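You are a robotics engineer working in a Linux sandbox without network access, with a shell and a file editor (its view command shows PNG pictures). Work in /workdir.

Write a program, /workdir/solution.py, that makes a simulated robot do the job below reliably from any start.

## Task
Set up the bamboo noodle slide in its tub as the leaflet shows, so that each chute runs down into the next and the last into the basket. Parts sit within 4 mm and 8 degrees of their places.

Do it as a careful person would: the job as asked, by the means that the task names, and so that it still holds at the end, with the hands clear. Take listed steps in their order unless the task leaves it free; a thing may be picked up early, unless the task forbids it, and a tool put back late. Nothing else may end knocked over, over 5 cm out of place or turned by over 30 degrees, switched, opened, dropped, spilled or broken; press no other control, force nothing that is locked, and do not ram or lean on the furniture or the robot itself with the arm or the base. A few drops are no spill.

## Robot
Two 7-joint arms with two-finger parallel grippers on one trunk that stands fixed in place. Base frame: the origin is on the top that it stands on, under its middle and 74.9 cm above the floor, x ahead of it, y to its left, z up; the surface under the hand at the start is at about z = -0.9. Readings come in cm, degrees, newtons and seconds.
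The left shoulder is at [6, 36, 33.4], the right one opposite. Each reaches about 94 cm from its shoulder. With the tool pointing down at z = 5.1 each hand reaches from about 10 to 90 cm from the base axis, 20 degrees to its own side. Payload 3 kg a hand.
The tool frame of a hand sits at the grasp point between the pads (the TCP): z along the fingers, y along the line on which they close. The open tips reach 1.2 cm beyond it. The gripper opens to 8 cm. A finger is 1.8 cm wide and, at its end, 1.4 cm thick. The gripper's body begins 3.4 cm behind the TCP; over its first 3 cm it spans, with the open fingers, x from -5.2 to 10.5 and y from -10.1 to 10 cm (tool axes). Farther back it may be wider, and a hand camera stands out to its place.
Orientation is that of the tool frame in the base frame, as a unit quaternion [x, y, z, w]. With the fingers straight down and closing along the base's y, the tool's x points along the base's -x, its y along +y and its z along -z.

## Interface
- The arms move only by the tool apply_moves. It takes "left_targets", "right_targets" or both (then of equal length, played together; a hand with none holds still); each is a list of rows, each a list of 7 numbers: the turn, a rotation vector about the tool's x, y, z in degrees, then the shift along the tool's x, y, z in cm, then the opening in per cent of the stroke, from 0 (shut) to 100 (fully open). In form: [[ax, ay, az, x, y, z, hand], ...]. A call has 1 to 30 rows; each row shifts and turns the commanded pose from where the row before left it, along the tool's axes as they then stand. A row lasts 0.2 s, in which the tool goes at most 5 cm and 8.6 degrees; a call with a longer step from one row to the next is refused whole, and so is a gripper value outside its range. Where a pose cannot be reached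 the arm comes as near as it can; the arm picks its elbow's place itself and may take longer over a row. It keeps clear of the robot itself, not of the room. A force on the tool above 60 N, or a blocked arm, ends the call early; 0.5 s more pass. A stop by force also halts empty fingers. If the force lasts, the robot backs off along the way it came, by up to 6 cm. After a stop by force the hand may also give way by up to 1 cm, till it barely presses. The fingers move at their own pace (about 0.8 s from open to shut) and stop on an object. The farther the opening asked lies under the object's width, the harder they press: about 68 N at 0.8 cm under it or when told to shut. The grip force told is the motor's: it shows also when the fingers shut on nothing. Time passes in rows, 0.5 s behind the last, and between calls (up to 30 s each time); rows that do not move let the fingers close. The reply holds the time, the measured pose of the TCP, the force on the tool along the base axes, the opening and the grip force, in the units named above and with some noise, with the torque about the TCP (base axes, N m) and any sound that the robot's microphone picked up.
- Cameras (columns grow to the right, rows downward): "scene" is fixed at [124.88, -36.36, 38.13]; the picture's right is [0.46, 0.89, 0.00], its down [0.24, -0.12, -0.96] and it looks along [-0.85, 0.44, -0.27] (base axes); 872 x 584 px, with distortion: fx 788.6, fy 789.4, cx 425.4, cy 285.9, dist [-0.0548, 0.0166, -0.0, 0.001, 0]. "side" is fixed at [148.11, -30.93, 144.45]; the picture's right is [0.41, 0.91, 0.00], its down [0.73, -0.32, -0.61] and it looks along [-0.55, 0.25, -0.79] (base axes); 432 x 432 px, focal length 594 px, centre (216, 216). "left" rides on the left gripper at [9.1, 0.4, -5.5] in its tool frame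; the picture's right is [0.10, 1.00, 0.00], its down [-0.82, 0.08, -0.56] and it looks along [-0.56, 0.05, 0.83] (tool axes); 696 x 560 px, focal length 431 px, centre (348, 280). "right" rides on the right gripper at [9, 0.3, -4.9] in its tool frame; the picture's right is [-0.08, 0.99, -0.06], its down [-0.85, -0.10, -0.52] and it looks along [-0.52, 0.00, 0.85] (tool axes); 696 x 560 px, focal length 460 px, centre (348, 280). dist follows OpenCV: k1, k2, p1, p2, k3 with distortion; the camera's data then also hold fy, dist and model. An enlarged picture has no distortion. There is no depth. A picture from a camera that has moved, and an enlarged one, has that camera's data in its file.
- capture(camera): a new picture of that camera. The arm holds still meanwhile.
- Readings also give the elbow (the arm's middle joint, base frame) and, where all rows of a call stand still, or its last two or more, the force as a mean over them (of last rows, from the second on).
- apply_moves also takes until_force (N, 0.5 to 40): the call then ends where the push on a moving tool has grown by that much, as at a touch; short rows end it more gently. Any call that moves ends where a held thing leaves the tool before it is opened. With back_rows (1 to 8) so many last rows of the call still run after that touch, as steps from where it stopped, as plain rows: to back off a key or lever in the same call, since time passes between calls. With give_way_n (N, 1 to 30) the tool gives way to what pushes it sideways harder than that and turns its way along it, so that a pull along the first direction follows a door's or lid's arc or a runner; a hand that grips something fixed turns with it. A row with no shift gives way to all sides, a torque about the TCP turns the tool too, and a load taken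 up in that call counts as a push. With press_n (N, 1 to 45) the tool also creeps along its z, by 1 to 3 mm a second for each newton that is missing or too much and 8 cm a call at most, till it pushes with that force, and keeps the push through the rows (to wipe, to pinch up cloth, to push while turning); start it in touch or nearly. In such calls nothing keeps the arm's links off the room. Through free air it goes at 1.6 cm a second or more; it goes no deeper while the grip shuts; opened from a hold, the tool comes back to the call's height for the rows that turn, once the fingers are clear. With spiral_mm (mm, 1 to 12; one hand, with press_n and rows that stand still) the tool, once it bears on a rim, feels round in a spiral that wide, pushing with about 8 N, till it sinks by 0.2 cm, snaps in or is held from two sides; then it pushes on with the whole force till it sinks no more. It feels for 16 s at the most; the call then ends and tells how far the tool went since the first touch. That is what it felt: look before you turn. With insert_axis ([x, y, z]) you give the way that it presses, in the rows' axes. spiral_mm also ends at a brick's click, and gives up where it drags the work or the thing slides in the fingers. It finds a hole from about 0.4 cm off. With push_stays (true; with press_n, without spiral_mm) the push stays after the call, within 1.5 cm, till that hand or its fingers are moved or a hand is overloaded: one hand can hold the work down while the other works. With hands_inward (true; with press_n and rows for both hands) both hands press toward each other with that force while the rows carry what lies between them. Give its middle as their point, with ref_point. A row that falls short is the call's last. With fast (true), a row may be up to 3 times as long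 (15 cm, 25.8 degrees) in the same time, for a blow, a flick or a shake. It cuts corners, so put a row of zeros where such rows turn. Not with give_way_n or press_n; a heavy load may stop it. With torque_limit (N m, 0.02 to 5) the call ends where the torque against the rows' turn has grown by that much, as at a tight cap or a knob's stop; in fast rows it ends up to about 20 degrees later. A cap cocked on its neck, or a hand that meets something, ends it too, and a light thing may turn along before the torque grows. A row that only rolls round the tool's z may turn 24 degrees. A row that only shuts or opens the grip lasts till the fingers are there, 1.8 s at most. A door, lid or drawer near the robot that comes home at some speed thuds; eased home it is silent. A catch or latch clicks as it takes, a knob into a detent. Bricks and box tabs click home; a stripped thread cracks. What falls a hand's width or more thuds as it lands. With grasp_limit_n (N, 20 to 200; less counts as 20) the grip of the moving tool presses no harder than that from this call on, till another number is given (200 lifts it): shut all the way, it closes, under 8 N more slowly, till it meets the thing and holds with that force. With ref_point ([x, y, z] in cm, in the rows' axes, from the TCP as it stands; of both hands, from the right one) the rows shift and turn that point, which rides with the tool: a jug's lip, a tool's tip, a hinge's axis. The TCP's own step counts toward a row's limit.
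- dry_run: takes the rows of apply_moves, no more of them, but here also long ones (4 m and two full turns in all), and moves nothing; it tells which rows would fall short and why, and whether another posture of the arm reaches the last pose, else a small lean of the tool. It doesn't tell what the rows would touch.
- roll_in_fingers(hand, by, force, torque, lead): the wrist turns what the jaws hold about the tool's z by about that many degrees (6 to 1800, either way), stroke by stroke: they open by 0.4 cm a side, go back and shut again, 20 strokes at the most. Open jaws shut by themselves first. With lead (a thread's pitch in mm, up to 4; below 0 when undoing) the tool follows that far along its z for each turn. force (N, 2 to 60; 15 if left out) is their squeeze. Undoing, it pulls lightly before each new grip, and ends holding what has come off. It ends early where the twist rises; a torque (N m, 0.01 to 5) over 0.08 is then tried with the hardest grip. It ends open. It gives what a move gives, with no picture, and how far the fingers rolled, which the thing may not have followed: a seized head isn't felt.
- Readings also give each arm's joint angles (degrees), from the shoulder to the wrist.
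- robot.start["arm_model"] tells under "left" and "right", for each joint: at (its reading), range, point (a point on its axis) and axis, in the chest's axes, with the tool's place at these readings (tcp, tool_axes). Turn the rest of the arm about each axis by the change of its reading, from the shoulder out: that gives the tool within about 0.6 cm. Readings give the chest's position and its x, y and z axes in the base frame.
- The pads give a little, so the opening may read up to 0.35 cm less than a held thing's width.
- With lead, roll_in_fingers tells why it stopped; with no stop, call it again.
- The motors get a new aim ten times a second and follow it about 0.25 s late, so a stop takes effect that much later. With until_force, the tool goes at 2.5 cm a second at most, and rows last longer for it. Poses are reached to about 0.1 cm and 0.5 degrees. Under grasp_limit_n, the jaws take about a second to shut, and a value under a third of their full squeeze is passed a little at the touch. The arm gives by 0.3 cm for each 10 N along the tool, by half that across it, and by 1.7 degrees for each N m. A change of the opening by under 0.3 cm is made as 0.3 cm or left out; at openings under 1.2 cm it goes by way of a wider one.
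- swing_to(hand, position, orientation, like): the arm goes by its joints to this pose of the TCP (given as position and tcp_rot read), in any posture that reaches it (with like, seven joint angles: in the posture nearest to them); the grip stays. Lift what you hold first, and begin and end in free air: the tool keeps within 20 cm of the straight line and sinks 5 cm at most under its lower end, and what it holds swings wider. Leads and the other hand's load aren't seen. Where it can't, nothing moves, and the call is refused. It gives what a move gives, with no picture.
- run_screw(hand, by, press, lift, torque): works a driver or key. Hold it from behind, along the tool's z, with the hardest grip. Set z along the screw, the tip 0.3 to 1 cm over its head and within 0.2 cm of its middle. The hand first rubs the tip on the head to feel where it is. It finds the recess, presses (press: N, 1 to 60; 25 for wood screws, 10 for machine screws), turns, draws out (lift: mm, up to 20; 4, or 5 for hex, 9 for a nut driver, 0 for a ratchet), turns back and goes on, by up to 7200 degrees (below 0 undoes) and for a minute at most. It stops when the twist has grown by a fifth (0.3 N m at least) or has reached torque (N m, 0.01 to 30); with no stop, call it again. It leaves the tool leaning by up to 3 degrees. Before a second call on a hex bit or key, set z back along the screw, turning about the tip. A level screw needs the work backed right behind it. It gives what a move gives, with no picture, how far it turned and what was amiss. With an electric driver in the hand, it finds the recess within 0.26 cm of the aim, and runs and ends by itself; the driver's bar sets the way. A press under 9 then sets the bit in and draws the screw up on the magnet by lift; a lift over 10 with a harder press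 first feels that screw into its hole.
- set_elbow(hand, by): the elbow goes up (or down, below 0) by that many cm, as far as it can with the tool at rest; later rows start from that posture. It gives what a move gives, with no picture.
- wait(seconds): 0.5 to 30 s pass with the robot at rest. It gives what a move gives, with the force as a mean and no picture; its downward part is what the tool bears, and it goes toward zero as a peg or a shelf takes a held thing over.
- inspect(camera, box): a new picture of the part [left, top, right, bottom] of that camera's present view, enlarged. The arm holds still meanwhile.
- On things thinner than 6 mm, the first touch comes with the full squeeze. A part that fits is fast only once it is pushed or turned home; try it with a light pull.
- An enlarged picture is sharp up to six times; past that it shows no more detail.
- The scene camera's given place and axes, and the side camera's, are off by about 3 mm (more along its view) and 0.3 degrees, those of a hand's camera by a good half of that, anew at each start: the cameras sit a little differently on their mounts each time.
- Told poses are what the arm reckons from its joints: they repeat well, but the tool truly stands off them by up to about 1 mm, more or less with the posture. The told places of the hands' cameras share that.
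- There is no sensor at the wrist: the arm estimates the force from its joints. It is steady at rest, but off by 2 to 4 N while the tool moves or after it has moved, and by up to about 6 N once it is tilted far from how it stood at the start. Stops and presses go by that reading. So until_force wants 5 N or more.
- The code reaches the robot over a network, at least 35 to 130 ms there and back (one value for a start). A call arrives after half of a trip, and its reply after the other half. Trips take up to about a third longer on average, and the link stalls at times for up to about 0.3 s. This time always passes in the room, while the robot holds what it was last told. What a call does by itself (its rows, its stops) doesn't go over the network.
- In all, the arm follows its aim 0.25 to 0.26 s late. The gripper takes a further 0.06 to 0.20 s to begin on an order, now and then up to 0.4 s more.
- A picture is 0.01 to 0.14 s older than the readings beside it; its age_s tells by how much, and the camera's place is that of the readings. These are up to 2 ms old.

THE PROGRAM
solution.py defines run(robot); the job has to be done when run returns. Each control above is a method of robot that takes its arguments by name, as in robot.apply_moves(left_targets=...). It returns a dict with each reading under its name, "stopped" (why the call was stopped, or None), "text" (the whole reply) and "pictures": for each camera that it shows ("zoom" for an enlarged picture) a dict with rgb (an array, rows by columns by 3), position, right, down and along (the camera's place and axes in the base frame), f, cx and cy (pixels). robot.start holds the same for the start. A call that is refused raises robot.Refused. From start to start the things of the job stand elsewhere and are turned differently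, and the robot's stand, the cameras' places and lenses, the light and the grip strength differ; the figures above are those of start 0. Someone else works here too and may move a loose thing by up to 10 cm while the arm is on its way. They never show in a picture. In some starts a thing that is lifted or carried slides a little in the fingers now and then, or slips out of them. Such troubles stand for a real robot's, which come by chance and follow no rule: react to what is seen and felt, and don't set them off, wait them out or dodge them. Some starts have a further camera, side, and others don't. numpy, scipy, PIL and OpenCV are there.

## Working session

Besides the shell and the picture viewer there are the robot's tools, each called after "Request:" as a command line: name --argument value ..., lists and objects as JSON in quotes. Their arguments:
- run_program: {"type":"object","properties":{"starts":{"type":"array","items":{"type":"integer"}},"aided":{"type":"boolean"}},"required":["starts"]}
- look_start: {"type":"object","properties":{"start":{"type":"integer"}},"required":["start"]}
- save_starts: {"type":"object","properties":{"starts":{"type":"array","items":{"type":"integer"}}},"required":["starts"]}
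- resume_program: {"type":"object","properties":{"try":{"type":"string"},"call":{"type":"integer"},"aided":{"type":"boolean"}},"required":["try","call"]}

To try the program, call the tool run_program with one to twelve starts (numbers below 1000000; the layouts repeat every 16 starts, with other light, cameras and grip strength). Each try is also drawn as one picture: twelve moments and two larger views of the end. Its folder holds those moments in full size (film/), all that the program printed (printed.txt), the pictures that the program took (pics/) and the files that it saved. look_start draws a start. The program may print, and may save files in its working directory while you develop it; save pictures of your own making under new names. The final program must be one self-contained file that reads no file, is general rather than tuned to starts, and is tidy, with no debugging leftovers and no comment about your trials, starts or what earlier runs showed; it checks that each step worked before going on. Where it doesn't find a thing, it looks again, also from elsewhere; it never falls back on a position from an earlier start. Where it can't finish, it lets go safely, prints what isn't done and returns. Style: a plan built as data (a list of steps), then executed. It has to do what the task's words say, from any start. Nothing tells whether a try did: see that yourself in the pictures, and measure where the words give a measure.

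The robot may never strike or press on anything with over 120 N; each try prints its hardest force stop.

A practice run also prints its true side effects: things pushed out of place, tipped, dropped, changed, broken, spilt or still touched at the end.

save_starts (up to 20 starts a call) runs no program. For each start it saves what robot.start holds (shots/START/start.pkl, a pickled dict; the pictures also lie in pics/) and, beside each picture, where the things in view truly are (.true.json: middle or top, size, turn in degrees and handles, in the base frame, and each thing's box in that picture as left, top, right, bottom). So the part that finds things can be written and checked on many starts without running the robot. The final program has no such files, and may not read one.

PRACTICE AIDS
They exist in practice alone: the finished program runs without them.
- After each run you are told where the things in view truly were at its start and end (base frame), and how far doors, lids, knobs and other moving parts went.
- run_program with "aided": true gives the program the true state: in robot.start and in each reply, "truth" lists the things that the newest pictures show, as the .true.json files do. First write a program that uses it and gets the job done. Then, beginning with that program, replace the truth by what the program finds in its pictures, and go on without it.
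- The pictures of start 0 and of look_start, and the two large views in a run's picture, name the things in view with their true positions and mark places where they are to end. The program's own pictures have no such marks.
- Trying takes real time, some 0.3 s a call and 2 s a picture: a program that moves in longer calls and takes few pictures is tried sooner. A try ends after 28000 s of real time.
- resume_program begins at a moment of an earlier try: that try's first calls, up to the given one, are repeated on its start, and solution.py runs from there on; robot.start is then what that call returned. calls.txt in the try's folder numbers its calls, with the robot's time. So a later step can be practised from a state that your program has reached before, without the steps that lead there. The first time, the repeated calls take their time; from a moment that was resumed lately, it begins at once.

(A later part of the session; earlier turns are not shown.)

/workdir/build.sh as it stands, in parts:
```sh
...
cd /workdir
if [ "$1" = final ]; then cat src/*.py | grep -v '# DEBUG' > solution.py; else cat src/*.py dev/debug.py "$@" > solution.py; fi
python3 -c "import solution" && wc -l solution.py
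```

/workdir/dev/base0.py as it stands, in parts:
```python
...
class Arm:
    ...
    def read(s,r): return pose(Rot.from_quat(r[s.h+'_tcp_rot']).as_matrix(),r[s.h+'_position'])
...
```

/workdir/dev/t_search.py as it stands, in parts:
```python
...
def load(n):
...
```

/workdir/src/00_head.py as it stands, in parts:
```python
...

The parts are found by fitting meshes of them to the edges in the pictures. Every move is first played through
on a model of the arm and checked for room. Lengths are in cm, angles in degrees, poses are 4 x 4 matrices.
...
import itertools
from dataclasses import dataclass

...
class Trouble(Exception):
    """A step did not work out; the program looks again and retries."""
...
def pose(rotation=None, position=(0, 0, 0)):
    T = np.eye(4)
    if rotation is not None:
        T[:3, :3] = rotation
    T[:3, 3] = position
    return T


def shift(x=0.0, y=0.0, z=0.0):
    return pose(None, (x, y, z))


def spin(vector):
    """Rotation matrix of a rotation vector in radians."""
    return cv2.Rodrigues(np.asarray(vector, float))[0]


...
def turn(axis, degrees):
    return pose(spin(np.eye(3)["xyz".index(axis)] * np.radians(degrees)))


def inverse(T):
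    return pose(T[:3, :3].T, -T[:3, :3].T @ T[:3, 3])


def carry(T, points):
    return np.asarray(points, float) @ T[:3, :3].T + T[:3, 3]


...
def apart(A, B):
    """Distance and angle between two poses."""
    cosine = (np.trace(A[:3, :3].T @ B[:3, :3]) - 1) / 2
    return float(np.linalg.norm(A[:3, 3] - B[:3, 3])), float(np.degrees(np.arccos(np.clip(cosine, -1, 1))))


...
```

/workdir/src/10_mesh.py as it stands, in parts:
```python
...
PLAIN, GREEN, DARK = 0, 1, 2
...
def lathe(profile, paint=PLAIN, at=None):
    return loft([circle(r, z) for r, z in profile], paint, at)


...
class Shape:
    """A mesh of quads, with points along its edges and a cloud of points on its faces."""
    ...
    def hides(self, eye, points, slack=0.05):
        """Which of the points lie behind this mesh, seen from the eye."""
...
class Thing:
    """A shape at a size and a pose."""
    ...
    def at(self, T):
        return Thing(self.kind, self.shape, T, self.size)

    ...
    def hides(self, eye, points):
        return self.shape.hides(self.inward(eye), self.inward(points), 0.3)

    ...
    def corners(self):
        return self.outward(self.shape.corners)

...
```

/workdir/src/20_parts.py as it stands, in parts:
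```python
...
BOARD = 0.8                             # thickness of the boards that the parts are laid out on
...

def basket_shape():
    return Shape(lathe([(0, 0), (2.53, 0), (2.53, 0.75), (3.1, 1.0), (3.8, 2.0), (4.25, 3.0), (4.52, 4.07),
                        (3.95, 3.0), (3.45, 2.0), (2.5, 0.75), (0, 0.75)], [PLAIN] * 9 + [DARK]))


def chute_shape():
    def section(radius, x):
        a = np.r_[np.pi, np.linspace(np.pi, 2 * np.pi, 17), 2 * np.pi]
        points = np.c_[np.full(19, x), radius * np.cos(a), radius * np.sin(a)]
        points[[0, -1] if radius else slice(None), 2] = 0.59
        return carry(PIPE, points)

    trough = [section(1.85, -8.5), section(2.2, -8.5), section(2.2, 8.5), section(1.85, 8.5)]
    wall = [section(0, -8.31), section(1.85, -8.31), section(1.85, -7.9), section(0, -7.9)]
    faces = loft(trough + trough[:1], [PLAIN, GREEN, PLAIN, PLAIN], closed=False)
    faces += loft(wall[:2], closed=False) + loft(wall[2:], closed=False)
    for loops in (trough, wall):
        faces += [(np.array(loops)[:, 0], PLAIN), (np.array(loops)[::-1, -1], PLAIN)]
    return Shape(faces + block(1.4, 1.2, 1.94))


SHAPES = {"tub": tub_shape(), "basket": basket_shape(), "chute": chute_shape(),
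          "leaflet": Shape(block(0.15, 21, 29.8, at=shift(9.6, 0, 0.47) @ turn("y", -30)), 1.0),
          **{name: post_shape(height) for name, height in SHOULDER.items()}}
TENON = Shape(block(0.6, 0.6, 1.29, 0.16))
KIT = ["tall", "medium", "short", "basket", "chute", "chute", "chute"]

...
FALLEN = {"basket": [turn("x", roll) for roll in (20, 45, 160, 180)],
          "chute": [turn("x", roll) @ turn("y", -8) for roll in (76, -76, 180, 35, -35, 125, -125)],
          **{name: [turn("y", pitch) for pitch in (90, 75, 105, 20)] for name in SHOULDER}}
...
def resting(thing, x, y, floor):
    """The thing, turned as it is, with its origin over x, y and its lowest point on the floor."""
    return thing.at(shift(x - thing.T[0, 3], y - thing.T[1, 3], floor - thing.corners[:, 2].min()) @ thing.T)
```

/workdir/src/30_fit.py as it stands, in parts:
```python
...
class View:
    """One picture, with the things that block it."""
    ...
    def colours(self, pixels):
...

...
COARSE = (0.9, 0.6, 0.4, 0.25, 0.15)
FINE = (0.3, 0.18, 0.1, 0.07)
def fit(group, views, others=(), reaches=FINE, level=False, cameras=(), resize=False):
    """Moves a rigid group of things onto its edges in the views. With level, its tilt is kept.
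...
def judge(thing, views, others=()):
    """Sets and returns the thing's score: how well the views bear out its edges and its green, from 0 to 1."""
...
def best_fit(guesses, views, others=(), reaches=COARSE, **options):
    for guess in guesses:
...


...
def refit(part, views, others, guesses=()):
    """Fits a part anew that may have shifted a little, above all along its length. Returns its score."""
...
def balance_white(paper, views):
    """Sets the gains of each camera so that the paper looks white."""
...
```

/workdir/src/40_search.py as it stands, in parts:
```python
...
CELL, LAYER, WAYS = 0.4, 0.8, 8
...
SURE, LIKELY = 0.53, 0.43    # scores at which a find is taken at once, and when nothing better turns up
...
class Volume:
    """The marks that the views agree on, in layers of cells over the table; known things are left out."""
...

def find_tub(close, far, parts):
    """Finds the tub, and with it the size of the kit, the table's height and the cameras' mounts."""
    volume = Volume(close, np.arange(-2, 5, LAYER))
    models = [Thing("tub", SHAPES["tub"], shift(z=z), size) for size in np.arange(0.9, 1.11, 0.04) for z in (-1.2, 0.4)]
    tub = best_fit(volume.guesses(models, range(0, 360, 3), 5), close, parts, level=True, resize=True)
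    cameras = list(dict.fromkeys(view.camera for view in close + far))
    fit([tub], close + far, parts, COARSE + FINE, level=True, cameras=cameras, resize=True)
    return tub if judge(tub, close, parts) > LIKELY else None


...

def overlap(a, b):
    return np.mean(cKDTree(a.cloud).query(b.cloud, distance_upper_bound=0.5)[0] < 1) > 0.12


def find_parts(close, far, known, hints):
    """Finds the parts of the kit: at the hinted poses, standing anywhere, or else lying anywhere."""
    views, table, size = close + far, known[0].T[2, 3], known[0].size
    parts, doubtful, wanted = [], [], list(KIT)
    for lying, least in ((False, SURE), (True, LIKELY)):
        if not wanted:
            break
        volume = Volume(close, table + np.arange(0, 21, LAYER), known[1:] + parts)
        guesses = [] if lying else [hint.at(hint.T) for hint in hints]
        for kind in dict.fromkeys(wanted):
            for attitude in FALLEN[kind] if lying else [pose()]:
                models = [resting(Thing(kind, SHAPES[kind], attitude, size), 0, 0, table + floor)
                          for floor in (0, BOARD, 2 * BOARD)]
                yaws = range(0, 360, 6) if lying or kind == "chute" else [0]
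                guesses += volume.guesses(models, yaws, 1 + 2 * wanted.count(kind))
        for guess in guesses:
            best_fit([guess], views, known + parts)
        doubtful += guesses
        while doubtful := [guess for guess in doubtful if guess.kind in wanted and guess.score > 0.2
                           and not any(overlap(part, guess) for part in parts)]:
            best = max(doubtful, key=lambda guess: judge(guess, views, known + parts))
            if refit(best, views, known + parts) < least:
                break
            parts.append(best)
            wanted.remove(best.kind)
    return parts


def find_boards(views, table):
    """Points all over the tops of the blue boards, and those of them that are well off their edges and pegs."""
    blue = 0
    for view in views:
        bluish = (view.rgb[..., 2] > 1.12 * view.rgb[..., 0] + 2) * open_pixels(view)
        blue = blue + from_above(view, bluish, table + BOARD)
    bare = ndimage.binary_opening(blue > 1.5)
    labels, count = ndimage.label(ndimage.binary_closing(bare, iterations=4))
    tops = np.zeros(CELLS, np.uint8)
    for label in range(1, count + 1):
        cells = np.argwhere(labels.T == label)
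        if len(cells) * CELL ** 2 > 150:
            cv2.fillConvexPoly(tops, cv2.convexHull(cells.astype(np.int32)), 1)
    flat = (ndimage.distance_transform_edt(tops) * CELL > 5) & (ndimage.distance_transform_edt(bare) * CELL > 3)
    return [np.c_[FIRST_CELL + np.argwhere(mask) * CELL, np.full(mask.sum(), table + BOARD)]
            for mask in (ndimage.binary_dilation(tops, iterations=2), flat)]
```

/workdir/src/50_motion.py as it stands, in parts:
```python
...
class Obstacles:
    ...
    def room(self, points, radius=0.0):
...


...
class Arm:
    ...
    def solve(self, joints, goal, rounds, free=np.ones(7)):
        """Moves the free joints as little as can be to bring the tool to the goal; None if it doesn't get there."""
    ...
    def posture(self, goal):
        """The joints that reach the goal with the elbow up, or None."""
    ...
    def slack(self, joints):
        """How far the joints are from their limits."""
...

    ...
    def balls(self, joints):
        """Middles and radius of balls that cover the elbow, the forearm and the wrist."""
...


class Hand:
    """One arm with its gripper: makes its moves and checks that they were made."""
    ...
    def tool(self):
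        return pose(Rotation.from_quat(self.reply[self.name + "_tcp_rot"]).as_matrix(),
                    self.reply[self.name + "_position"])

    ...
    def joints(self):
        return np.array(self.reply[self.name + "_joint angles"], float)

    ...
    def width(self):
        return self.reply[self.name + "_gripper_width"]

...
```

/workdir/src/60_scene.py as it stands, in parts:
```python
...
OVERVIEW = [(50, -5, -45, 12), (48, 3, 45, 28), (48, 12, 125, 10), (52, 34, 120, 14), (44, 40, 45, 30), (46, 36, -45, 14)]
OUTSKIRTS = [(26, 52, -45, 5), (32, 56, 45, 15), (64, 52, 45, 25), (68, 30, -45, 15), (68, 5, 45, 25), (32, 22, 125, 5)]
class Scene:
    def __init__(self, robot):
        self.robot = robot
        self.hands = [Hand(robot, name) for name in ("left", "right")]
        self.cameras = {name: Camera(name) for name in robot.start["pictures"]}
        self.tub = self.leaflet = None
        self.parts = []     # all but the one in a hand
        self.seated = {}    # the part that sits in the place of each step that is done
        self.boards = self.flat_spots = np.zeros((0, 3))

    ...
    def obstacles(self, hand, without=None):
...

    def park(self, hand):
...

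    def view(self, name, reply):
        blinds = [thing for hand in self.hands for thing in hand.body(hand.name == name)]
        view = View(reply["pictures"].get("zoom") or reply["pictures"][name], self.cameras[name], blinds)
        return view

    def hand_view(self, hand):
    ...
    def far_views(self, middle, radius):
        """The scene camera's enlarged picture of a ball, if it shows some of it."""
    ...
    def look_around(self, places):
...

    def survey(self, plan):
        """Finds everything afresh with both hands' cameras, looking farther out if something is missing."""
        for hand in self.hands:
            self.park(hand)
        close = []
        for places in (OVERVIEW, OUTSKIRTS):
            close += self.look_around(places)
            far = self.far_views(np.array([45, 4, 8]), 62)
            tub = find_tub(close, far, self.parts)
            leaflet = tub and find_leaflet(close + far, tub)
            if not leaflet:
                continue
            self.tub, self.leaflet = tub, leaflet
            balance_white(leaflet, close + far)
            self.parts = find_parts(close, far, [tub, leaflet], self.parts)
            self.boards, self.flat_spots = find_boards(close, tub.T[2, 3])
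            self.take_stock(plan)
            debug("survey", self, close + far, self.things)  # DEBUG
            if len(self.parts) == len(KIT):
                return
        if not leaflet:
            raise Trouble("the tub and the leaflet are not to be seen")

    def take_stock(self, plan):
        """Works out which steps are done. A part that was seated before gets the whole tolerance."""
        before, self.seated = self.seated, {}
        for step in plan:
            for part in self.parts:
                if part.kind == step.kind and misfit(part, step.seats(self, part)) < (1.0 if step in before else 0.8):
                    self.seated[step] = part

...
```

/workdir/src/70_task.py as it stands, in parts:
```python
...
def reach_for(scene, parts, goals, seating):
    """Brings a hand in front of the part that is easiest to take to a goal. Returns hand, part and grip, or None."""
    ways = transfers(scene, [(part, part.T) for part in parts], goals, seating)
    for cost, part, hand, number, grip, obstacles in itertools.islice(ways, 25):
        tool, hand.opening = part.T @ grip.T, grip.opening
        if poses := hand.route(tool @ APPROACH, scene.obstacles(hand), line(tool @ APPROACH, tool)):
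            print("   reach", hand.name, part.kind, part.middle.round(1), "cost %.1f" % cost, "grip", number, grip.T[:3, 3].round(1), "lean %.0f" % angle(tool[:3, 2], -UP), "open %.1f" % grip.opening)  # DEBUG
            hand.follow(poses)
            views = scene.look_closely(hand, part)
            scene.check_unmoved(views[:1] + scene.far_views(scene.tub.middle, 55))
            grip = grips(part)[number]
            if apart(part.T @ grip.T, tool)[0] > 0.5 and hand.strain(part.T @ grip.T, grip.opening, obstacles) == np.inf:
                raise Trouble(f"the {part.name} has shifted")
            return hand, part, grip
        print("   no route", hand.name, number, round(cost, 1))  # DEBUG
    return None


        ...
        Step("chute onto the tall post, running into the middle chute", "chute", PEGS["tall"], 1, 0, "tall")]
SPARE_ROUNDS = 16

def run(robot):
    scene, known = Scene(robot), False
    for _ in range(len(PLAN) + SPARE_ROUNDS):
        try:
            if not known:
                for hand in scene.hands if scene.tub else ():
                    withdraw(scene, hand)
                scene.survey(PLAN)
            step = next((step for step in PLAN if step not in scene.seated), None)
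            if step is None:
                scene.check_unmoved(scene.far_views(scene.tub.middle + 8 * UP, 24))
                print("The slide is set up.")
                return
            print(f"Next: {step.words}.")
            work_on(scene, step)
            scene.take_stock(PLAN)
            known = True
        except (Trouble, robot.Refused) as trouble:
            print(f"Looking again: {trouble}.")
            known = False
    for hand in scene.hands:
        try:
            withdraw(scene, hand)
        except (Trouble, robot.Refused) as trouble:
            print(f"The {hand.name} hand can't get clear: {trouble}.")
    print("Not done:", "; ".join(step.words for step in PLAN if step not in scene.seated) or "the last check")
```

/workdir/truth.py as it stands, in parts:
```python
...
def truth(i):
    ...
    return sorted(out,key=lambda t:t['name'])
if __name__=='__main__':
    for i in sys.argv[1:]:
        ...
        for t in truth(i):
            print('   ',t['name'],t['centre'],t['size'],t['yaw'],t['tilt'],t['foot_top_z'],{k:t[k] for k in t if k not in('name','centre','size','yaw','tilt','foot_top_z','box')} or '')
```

View /workdir/tmp/m.png

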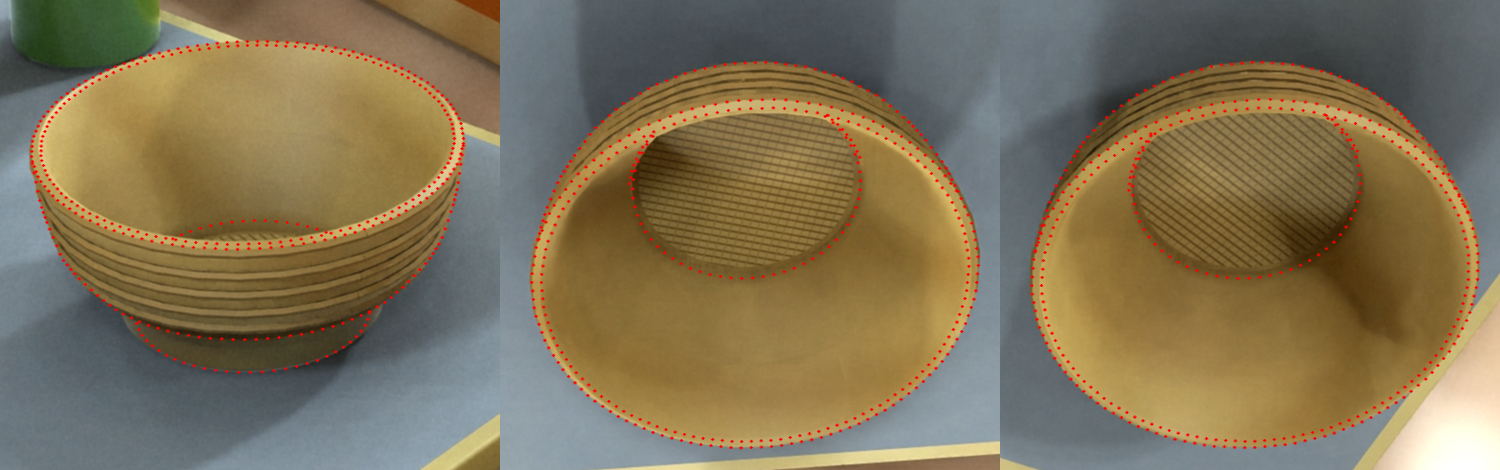

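```bash
cd /workdir && python3 - <<'EOF'
s=open('src/20_parts.py').read()
a=s.index('def basket_shape'); b=s.index('def chute_shape')
s=s[:a]+'''def basket_shape():
    outside = [(0, 0), (2.56, 0), (2.9, 0.75), (3.58, 1.4), (4.12, 2.1), (4.38, 2.95), (4.52, 4.05)]
    inside = [(4.33, 4.05), (4.27, 4.01), (4.22, 3.92), (4.03, 2.95), (3.7, 2.1), (2.47, 0.7), (0, 0.7)]
    return Shape(lathe(outside + inside, [PLAIN] * 12 + [DARK]))


'''+s[b:]
open('src/20_parts.py','w').write(s)

s=open('src/40_search.py').read()
a=s.index('def find_tub('); b=s.index('def overlap(')
s=s[:a]+'''def find_tub(views, before, parts):
    """Finds the tub; the first time, also the size of the kit and the table's height."""
    models = [before.at(shift(z=before.T[2, 3]))] if before else [
        Thing("tub", SHAPES["tub"], shift(z=z), size) for size in np.arange(0.9, 1.11, 0.04) for z in (-1.2, -0.4, 0.4)]
    guesses = Volume(views, np.arange(-2, 5, LAYER)).guesses(models, range(0, 360, 3), 5)
    tub = best_fit(guesses + copies([before]), views, parts, level=True, resize=not before)
    beside = [tub.at(tub.T @ shift(x, y)) for x, y in itertools.product((-0.6, 0.6), repeat=2)]
    return best_fit([tub] + beside, views, parts, COARSE[2:], level=True, resize=not before)


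def find_leaflet(views, before, tub, parts):
    model = Thing("leaflet", SHAPES["leaflet"], shift(z=tub.T[2, 3]))
    volume = Volume(views, [model.corners[:, 2].min(), model.corners[:, 2].max()])
    guesses = volume.guesses([model], range(-60, 61, 2), 6) + copies([before])
    return best_fit(guesses, views, [tub, *parts], (2, 1.4) + COARSE, level=True)


def copies(things):
    return [thing.at(thing.T) for thing in things if thing]


'''+s[b:]
a=s.index('def find_parts('); b=s.index('def find_boards(')
s=s[:a]+'''def find_parts(close, far, tub, leaflet, known, hints):
    """Finds the parts of the kit that aren't known: at the hinted poses, standing anywhere, or else lying anywhere."""
    views, table = close + far, tub.T[2, 3]
    parts, doubtful = list(known), []
    for lying, least in ((False, SURE), (True, LIKELY)):
        wanted = KIT - Counter(part.kind for part in parts)
        if not wanted:
            break
        volume = Volume(close, table + np.arange(0, 21, LAYER), [leaflet, *parts])
        guesses = [] if lying else copies(hints)
        for kind, count in wanted.items():
            for attitude in FALLEN[kind] if lying else [pose()]:
                models = [resting(Thing(kind, SHAPES[kind], attitude, tub.size), 0, 0, table + floor)
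                          for floor in (0, BOARD, 2 * BOARD)]
                guesses += volume.guesses(models, range(0, 360, 6) if lying or kind == "chute" else [0], 1 + 2 * count)
        doubtful += [best_fit([guess], views, [tub, leaflet, *parts]) for guess in guesses]
        while doubtful := [guess for guess in doubtful if wanted[guess.kind] and guess.score > 0.2
                           and not any(overlap(part, guess) for part in parts)]:
            best = max(doubtful, key=lambda guess: judge(guess, views, [tub, leaflet, *parts]))
            if refit(best, views, [tub, leaflet, *parts]) < least:
                break
            parts.append(best)
            wanted[best.kind] -= 1
    return parts


'''+s[b:]
open('src/40_search.py','w').write(s)
s=open('src/20_parts.py').read()
s=s.replace('KIT = ["tall", "medium", "short", "basket", "chute", "chute", "chute"]','KIT = Counter(tall=1, medium=1, short=1, basket=1, chute=3)')
open('src/20_parts.py','w').write(s)
s=open('src/00_head.py').read()
s=s.replace("from dataclasses","from collections import Counter\nfrom dataclasses")
open('src/00_head.py','w').write(s)

s=open('src/60_scene.py').read()
a=s.index('    def survey('); b=s.index('    def take_stock(')
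s=s[:a]+'''    def find_fixtures(self, close, far):
        """Finds the tub and the leaflet. The first time, the one calibrates the cameras and the other their colours."""
        tub, views = find_tub(close, self.tub, self.parts), close + far
        if not self.tub:
            fit([tub], views, (), COARSE + FINE, level=True, cameras=list(self.cameras.values()), resize=True)
        leaflet = find_leaflet(views, self.leaflet, tub, self.parts)
        if judge(tub, close, self.parts) < SURE or leaflet.score < LIKELY:
            return False
        if not self.tub:
            balance_white(leaflet, views)
        for part in self.seated.values():
            part.T = tub.T @ inverse(self.tub.T) @ part.T
        self.tub, self.leaflet = tub, leaflet
        return True

    def standing_stages(self, views):
        """The chutes that still sit where they were put, each with the post that it hides."""
        chutes = {step.post: part for step, part in self.seated.items() if step.post}
        stages = []
        for post in self.seated.values():
            if chute := chutes.get(post.kind):
                before = chute.T
                if refit(chute, views, self.things) > LIKELY and apart(chute.T, before)[0] < 0.5:
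                    stages += [post, chute]
        return stages

    def survey(self, plan):
        """Finds everything afresh with both hands' cameras, looking farther out if something is missing."""
        for hand in self.hands:
            self.park(hand)
        close = []
        for places in (OVERVIEW, OUTSKIRTS):
            close += self.look_around(places)
            far = self.far_views(np.array([45, 4, 8]), 62)
            if found := self.find_fixtures(close, far):
                known = self.standing_stages(close + far)
                self.parts = find_parts(close, far, self.tub, self.leaflet, known, self.parts)
                self.boards, self.flat_spots = find_boards(close, self.tub.T[2, 3])
                self.take_stock(plan)
                debug("survey", self, close + far, self.things)  # DEBUG
                if len(self.parts) == KIT.total():
                    return
        if not found:
            raise Trouble("the tub and the leaflet are not to be seen")

'''+s[b:]
s=s.replace('for name in robot.start["pictures"]}','for name in ("left", "right", "scene")}')
s=s.replace('''        view = View(reply["pictures"].get("zoom") or reply["pictures"][name], self.cameras[name], blinds)
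        return view
''','''        return View(reply["pictures"].get("zoom") or reply["pictures"][name], self.cameras[name], blinds)
''')
open('src/60_scene.py','w').write(s)
EOF
echo "SPARE_ROUNDS = 6" >> dev/debug.py
cat > dev/sim.py <<'EOF'
"""Kinematic stand-in for the robot: exercises the planner without pictures."""
import sys,pickle,os,time,io,contextlib
sys.path.insert(0,'/workdir'); os.chdir('/workdir')
import glob
exec(''.join(open(f).read() for f in sorted(glob.glob('src/*.py'))))
from truth import truth
np.set_printoptions(suppress=True,linewidth=200,precision=2)
def debug(*a): pass
class Fake:
    class Refused(Exception): pass
    def __init__(s,n):
        s.start=pickle.load(open(f'shots/{n}/start.pkl','rb')); s.r={k:v for k,v in s.start.items() if k!='pictures'}; s.r['stopped']=None
        s.h={k:Hand(s,k) for k in('left','right')}; s.aim={k:h.tool for k,h in s.h.items()}; s.rows=0; s.minslack=99
    def put(s,k,T,j):
        s.aim[k]=T; s.r[k+'_position']=T[:3,3].tolist(); s.r[k+'_tcp_rot']=Rotation.from_matrix(T[:3,:3]).as_quat().tolist(); s.r[k+'_joint angles']=list(j)
    def apply_moves(s,left_targets=None,right_targets=None,**o):
        k,rows=('left',left_targets) if left_targets else ('right',right_targets)
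        for r in rows:
            s.rows+=1
            assert np.linalg.norm(r[:3])<8.6 and np.linalg.norm(r[3:6])<5,r
            T=s.aim[k]@pose(spin(np.radians(r[:3])),r[3:6]); j=s.h[k].arm.solve(np.array(s.r[k+'_joint angles']),T,9)
            s.minslack=min(s.minslack,s.h[k].arm.slack(j))
            if j is None: print('UNREACHED'); break
            s.put(k,T,j); s.r[k+'_gripper_width']=r[6]/12.5 if r[6] else s.width
        return dict(s.r)
    def dry_run(s,**k): return {'text':''}
    def swing_to(s,hand,position,orientation,like):
        s.put(hand,pose(Rotation.from_quat(orientation).as_matrix(),position),like); return dict(s.r)
def world(n):
    alt={1:17,4:20,7:23,14:30,15:47}.get(n,n)
    T=truth(alt)
    tb=[x for x in T if 'tub' in x['name']][0]; s=tb['size'][0]/27; z=tb['foot_top_z'][0]
    if os.path.exists(f'tmp/found{alt}.pkl'): th=[Thing(k,SHAPES[k],M,sz) for k,M,sz in pickle.load(open(f'tmp/found{alt}.pkl','rb'))[0]]; z=th[0].T[2,3]
    else:
        th=[Thing('tub',SHAPES['tub'],shift(*tb['centre'][:2],z)@turn('z',tb['yaw']),s)]
        L=[x for x in T+truth(alt+16) if 'leaflet' in x['name']]; L=L[0] if L else {'centre':[20,4],'yaw':90}
        th.append(Thing('leaflet',SHAPES['leaflet'],shift(*L['centre'][:2],z)@turn('z',L['yaw']-90)))
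        for x in T:
            k={'bamboo chute':'chute','catch basket':'basket'}.get(x['name'],x['name'].split()[0])
            if k in KIT and 'board' not in x['name']: th.append(Thing(k,SHAPES[k],shift(*x['centre'][:2],x['foot_top_z'][0])@turn('z',x['yaw']),s))
    B=[];F=[]
    for x in T:
        if 'board' in x['name']:
            a,b=np.array(x['size'][:2])/2; g=np.array([(u,v,0) for u in np.arange(-a,a,.4) for v in np.arange(-b,b,.4)]); M=shift(*x['centre'][:2],z+.8)@turn('z',x['yaw'])
            B.append(carry(M,g)); m=(np.abs(g[:,0])<a-5.6)&(np.abs(g[:,1])<b-5.6)
            if 'chute' in x['name']: m&=np.abs(g[:,0])>3.6
            F.append(carry(M,g[m]))
    return alt,th,np.concatenate(B),np.concatenate(F)
def simulate(n,change=None,verbose=False):
    alt,th,B,F=world(n); rb=Fake(alt)
    if change: change(th,B)
    def survey(self,plan):
        for h in self.hands: self.park(h)
        if not self.tub: self.tub,self.leaflet,*self.parts=th; self.boards,self.flat_spots=B,F
        self.take_stock(plan)
    Scene.survey=survey; Scene.look_closely=lambda *a:[]; Scene.check_unmoved=lambda *a:None; Scene.far_views=lambda *a:[]; Scene.hand_view=lambda *a:None
    g=globals(); g['judge']=lambda *a:1.0; g['best_fit']=lambda *a:type('X',(),{'score':1.0}); g['SPARE_ROUNDS']=6
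    if '_pick' not in g: g['_pick']=g['pick_up']
    def pk(scene,hand,part,grip): rb.width=grip.width; _pick(scene,hand,part,grip)
    g['pick_up']=pk
    out=io.StringIO(); t=time.time()
    with contextlib.redirect_stdout(out): run(rb)
    L=[l for l in out.getvalue().splitlines() if not any(w in l for w in('settle','in hand','   at ','touched','left at','gripped'))]
    ok='set up' in L[-1]
    print(n,'OK' if ok else 'FAIL',len(th),'rows',rb.rows,'slack %.0f'%rb.minslack,'cpu %.0f'%(time.time()-t),'noroute',sum('no route' in l for l in L),'trouble',sum('Looking again' in l for l in L),' '.join(l.split()[1][0]+':'+l.split()[2][0]+l.split('cost ')[1].split()[0] for l in L if 'reach' in l),flush=True)
    if verbose or not ok: print('\n'.join(l for l in L if verbose or 'Looking' in l or 'Not done' in l))
    return ok
if __name__=='__main__':
    v='-v' in sys.argv
    for n in [int(a) for a in sys.argv[1:] if a!='-v'] or range(16): simulate(n,None,v)
EOF
export OMP_NUM_THREADS=1 OPENBLAS_NUM_THREADS=1; (python3 dev/sim.py 0 1 2 3 4 5 6 7 > tmp/a.txt 2>&1 &) ; timeout 560 python3 dev/sim.py 8 9 10 11 12 15 13 14 > tmp/b.txt 2>&1; cat tmp/a.txt tmp/b.txt
```

```text
0 OK 9 rows 1028 slack 7 cpu 11 noroute 29 trouble 0 r:b3.9 l:t3.6 r:m3.4 r:s3.9 l:c7.5 l:c4.7 l:c7.3
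1 OK 9 rows 1105 slack 9 cpu 5 noroute 4 trouble 0 r:b3.4 l:t3.3 l:m3.3 r:s4.1 l:c5.6 l:c3.4 l:c4.6
2 OK 9 rows 1052 slack 13 cpu 5 noroute 9 trouble 0 r:b3.5 l:t3.1 l:m3.3 r:s4.4 l:c4.2 l:c3.2 l:c6.9
3 FAIL 9 rows 1072 slack 3 cpu 273 noroute 7 trouble 7 r:b3.8 l:t3.4 l:m3.5 r:s4.1 l:c4.3 l:c5.7 l:c10.4
Looking again: there is no free way for the chute.
Looking again: no hand can get at the chute.
Looking again: no hand can get at the chute.
Looking again: no hand can get at the chute.
Looking again: no hand can get at the chute.
Looking again: no hand can get at the chute.
Looking again: no hand can get at the chute.
Not done: chute onto the tall post, running into the middle chute
4 OK 9 rows 1018 slack 5 cpu 5 noroute 1 trouble 0 l:b3.7 l:t3.5 l:m3.4 l:s4.2 l:c4.6 l:c3.9 l:c5.6
5 OK 9 rows 1084 slack 9 cpu 9 noroute 21 trouble 0 r:b3.5 l:t3.3 l:m3.3 l:s4.5 l:c4.5 l:c4.4 l:c6.6
6 FAIL 9 rows 196 slack -5 cpu 1 noroute 0 trouble 13 r:b3.7
Looking again: the right hand has no free way.
Looking again: the right hand has no free way.
Looking again: the right hand fell short of its aim.
Looking again: the right hand fell short of its aim.
Looking again: the right hand fell short of its aim.
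Looking again: the right hand fell short of its aim.
Looking again: the right hand fell short of its aim.
Looking again: the right hand fell short of its aim.
Looking again: the right hand fell short of its aim.
Looking again: the right hand fell short of its aim.
Looking again: the right hand fell short of its aim.
Looking again: the right hand fell short of its aim.
Looking again: the right hand fell short of its aim.
Not done: basket into the ring; tall post onto its peg; medium post onto its peg; short post onto its peg; chute onto the short post, running into the basket; chute onto the medium post, running into the low chute; chute onto the tall post, running into the middle chute
7 OK 9 rows 1031 slack 5 cpu 4 noroute 0 trouble 0 r:b3.6 l:t3.3 l:m3.3 r:s4.1 l:c3.9 l:c3.7 l:c4.4
8 OK 9 rows 1047 slack 11 cpu 11 noroute 32 trouble 0 r:b3.6 r:t3.8 r:m3.5 r:s4.1 l:c5.6 l:c5.5 l:c6.3
9 OK 9 rows 1046 slack 9 cpu 7 noroute 17 trouble 0 r:b3.1 r:t4.9 l:m3.2 r:s4.8 l:c4.0 l:c3.9 l:c4.0
10 OK 9 rows 1061 slack 16 cpu 5 noroute 1 trouble 0 r:b3.2 l:t4.7 r:m3.8 r:s4.3 l:c4.2 l:c4.1 l:c3.2
11 OK 9 rows 1074 slack 7 cpu 8 noroute 12 trouble 0 r:b3.6 r:t3.2 l:m3.3 r:s4.9 l:c5.6 l:c5.8 l:c4.1
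12 FAIL 9 rows 454 slack 26 cpu 2 noroute 0 trouble 11 l:b3.8 r:t3.0 r:m3.4
Looking again: the right hand has no free way.
Looking again: the right hand has no free way.
Looking again: the right hand has no free way.
Looking again: the right hand has no free way.
Looking again: the right hand has no free way.
Looking again: the right hand has no free way.
Looking again: the right hand has no free way.
Looking again: the right hand has no free way.
Looking again: the right hand has no free way.
Looking again: the right hand has no free way.
Looking again: the right hand has no free way.
Not done: medium post onto its peg; short post onto its peg; chute onto the short post, running into the basket; chute onto the medium post, running into the low chute; chute onto the tall post, running into the middle chute
15 FAIL 9 rows 462 slack 28 cpu 152 noroute 0 trouble 10 r:b3.6 l:t3.2 r:m3.5
Looking again: no hand can get at the short post.
Looking again: no hand can get at the short post.
Looking again: no hand can get at the short post.
Looking again: no hand can get at the short post.
Looking again: no hand can get at the short post.
Looking again: no hand can get at the short post.
Looking again: no hand can get at the short post.
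Looking again: no hand can get at the short post.
Looking again: no hand can get at the short post.
Looking again: no hand can get at the short post.
Not done: short post onto its peg; chute onto the short post, running into the basket; chute onto the medium post, running into the low chute; chute onto the tall post, running into the middle chute
13 FAIL 9 rows 519 slack 16 cpu 2 noroute 0 trouble 11 r:b3.5 l:t3.7 r:m3.6
Looking again: the right hand has no free way.
Looking again: the right hand has no free way.
Looking again: the right hand has no free way.
Looking again: the right hand has no free way.
Looking again: the right hand has no free way.
Looking again: the right hand has no free way.
Looking again: the right hand has no free way.
Looking again: the right hand has no free way.
Looking again: the right hand has no free way.
Looking again: the right hand has no free way.
Looking again: the right hand has no free way.
Not done: medium post onto its peg; short post onto its peg; chute onto the short post, running into the basket; chute onto the medium post, running into the low chute; chute onto the tall post, running into the middle chute
14 FAIL 9 rows 937 slack 14 cpu 303 noroute 6 trouble 7 r:b3.2 r:t3.3 l:m3.3 r:s3.7 l:c3.9 l:c3.3
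Looking again: no hand can get at the chute.
Looking again: no hand can get at the chute.
Looking again: no hand can get at the chute.
Looking again: no hand can get at the chute.
Looking again: no hand can get at the chute.
Looking again: no hand can get at the chute.
Looking again: no hand can get at the chute.
Not done: chute onto the tall post, running into the middle chute
```

```bash
cd /workdir && cat > dev/why.py <<'EOF'
import sys
exec(open('/workdir/dev/sim.py').read().split("if __name__=='__main__'")[0])
def can_follow(self,poses,obstacles):
    joints=self.joints
    for k,tool in enumerate(poses):
        j=self.arm.solve(joints,tool,5)
        if self.arm.slack(j)<min(3.0,self.arm.slack(self.joints)-.5) or j is None:
            print('      limit',k,len(poses),tool[:3,3].round(),self.joints.round(),'->',(joints if j is None else j).round(),'want',self.arm.posture(poses[-1]).round()); return False
        joints=j
        if obstacles.room(*self.arm.balls(joints))<0:
            b=self.arm.balls(joints)[0]; d,i=obstacles.tree.query(b)
            print('      ball',k,len(poses),tool[:3,3].round(),joints.round(),d.argmin(),obstacles.points[i[d.argmin()]].round()); return False
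    return True
Hand.can_follow=can_follow
class Stop(BaseException): pass
def withdraw(*a): raise Stop
_run=run
def run(r):
    try: _run(r)
    except Stop: pass
for n in map(int,sys.argv[1:]): simulate(n,None,True)
EOF
export OMP_NUM_THREADS=1 OPENBLAS_NUM_THREADS=1; for n in 6 12 3; do python3 dev/why.py $n | tail -11 | cut -c1-220; done; python3 -c "
import pickle;s=pickle.load(open('shots/3/start.pkl','rb'));print(s['arm_model']['left'])"
```

```text
   reach right basket [ 65.1 -14.8   2. ] cost 3.7 grip 25 [ 3.4 -2.3  3.3] lean 20 open 2.2
   carry strain 2.6 rows 32 top 9
      limit 15 53 [56. 13. 41.] [  39.   52.   13.   72.  -25.   74. -121.] -> [  43.   48.   14.   37.  -23.  112. -132.] want [-14. -40.   0. 143.   0.  77. -14.]
      limit 15 53 [56. 13. 41.] [  39.   52.   13.   72.  -25.   74. -121.] -> [  43.   48.   14.   37.  -23.  112. -132.] want [-14. -40.   0. 143.   0.  77. -14.]
      limit 15 56 [56. 13. 41.] [  39.   52.   13.   72.  -25.   74. -121.] -> [  43.   46.   14.   40.  -23.  110. -131.] want [-14. -40.   0. 143.   0.  77. -14.]
      limit 15 56 [56. 13. 41.] [  39.   52.   13.   72.  -25.   74. -121.] -> [  43.   46.   14.   40.  -23.  110. -131.] want [-14. -40.   0. 143.   0.  77. -14.]
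      limit 15 58 [56. 13. 42.] [  39.   52.   13.   72.  -25.   74. -121.] -> [  43.   48.   13.   36.  -23.  112. -132.] want [-14. -40.   0. 143.   0.  77. -14.]
      limit 15 58 [56. 13. 42.] [  39.   52.   13.   72.  -25.   74. -121.] -> [  43.   48.   13.   36.  -23.  112. -132.] want [-14. -40.   0. 143.   0.  77. -14.]
      limit 15 62 [56. 13. 42.] [  39.   52.   13.   72.  -25.   74. -121.] -> [  44.   48.   13.   36.  -23.  112. -132.] want [-14. -40.   0. 143.   0.  77. -14.]
      limit 15 62 [56. 13. 42.] [  39.   52.   13.   72.  -25.   74. -121.] -> [  44.   48.   13.   36.  -23.  112. -132.] want [-14. -40.   0. 143.   0.  77. -14.]
Looking again: the right hand has no free way.
12 FAIL 9 rows 402 slack 26 cpu 2 noroute 0 trouble 1 l:b3.8 r:t3.0 r:m3.4
Next: basket into the ring.
   reach left basket [62.2 -3.1  2.2] cost 3.8 grip 34 [ 2.4 -3.5  3.4] lean 20 open 2.2
   carry strain 2.0 rows 15 top 9
Next: tall post onto its peg.
   reach right tall [ 54.4 -10.9   9.3] cost 3.0 grip 0 [-0.   0.  15.8] lean 0 open 6.1
   carry strain 1.4 rows 33 top 25
Next: medium post onto its peg.
   reach right medium [42.9 -1.   6.3] cost 3.4 grip 18 [-0.  -0.   9.9] lean 0 open 6.1
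   carry strain 1.6 rows 32 top 19
Looking again: the right hand has no free way.
Next: chute onto the tall post, running into the middle chute.
   reach left chute [30.5 39.6  2.6] cost 10.4 grip 18 [-2.   0.   4.1] lean 38 open 6.3
      limit 1 60 [30. 41. 11.] [  1.   1.   1. 169. -61.  42. -16.] -> [  3. -10.   2. 172. -52.  47. -25.] want [ 22. -27.   0. 162.  59.  38.  75.]
      limit 1 60 [30. 41. 11.] [  1.   1.   1. 169. -61.  42. -16.] -> [  3. -10.   2. 172. -52.  47. -25.] want [ 22. -27.   0. 162.  59.  38.  75.]
      limit 1 62 [30. 41. 11.] [  1.   1.   1. 169. -61.  42. -16.] -> [  3. -10.   2. 172. -52.  47. -25.] want [ 22. -27.   0. 162.  59.  38.  75.]
      limit 1 62 [30. 41. 11.] [  1.   1.   1. 169. -61.  42. -16.] -> [  3. -10.   2. 172. -52.  47. -25.] want [ 22. -27.   0. 162.  59.  38.  75.]
      limit 1 66 [30. 41. 11.] [  1.   1.   1. 169. -61.  42. -16.] -> [  3. -10.   2. 172. -52.  47. -25.] want [ 22. -27.   0. 162.  59.  38.  75.]
      limit 1 66 [30. 41. 11.] [  1.   1.   1. 169. -61.  42. -16.] -> [  3. -10.   2. 172. -52.  47. -25.] want [ 22. -27.   0. 162.  59.  38.  75.]
      limit 1 72 [30. 41. 11.] [  1.   1.   1. 169. -61.  42. -16.] -> [  3. -10.   2. 172. -52.  47. -25.] want [ 22. -27.   0. 162.  59.  38.  75.]
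      limit 1 72 [30. 41. 11.] [  1.   1.   1. 169. -61.  42. -16.] -> [  3. -10.   2. 172. -52.  47. -25.] want [ 22. -27.   0. 162.  59.  38.  75.]
Looking again: there is no free way for the chute.
{'at': [13.21, -4.97, 4.61, 133.92, 0.51, 51.08, 17.39], 'range': [[-164.0, 164.0], [-99.0, 99.0], [-164.0, 164.0], [6.0, 174.0], [-164.0, 164.0], [-33.0, 179.0], [-209.0, 119.0]], 'point': [[6.0, 36.0, 0.0], [6.0, 36.0, 0.0], [3.34, 36.63, 31.48], [11.16, 34.11, 32.2], [44.56, 23.51, 14.46], [44.56, 23.51, 14.46], [52.95, 20.86, 3.76]], 'axis': [[0.0, 0.0, -1.0], [0.2286, 0.9735, 0.0], [0.0843, -0.0198, -0.9962], [0.3058, 0.9521, 0.007], [-0.7416, 0.2336, 0.6289], [0.3005, 0.9538, 0.0], [0.0007, -0.0003, 1.0]], 'slides': [False, False, False, False, False, False, False], 'tcp': [52.94, 20.87, -6.24], 'tool_axes': [[-1.0, 0.0017, 0.0007], [0.0017, 1.0, 0.0003], [-0.0007, 0.0003, -1.0]]}
```

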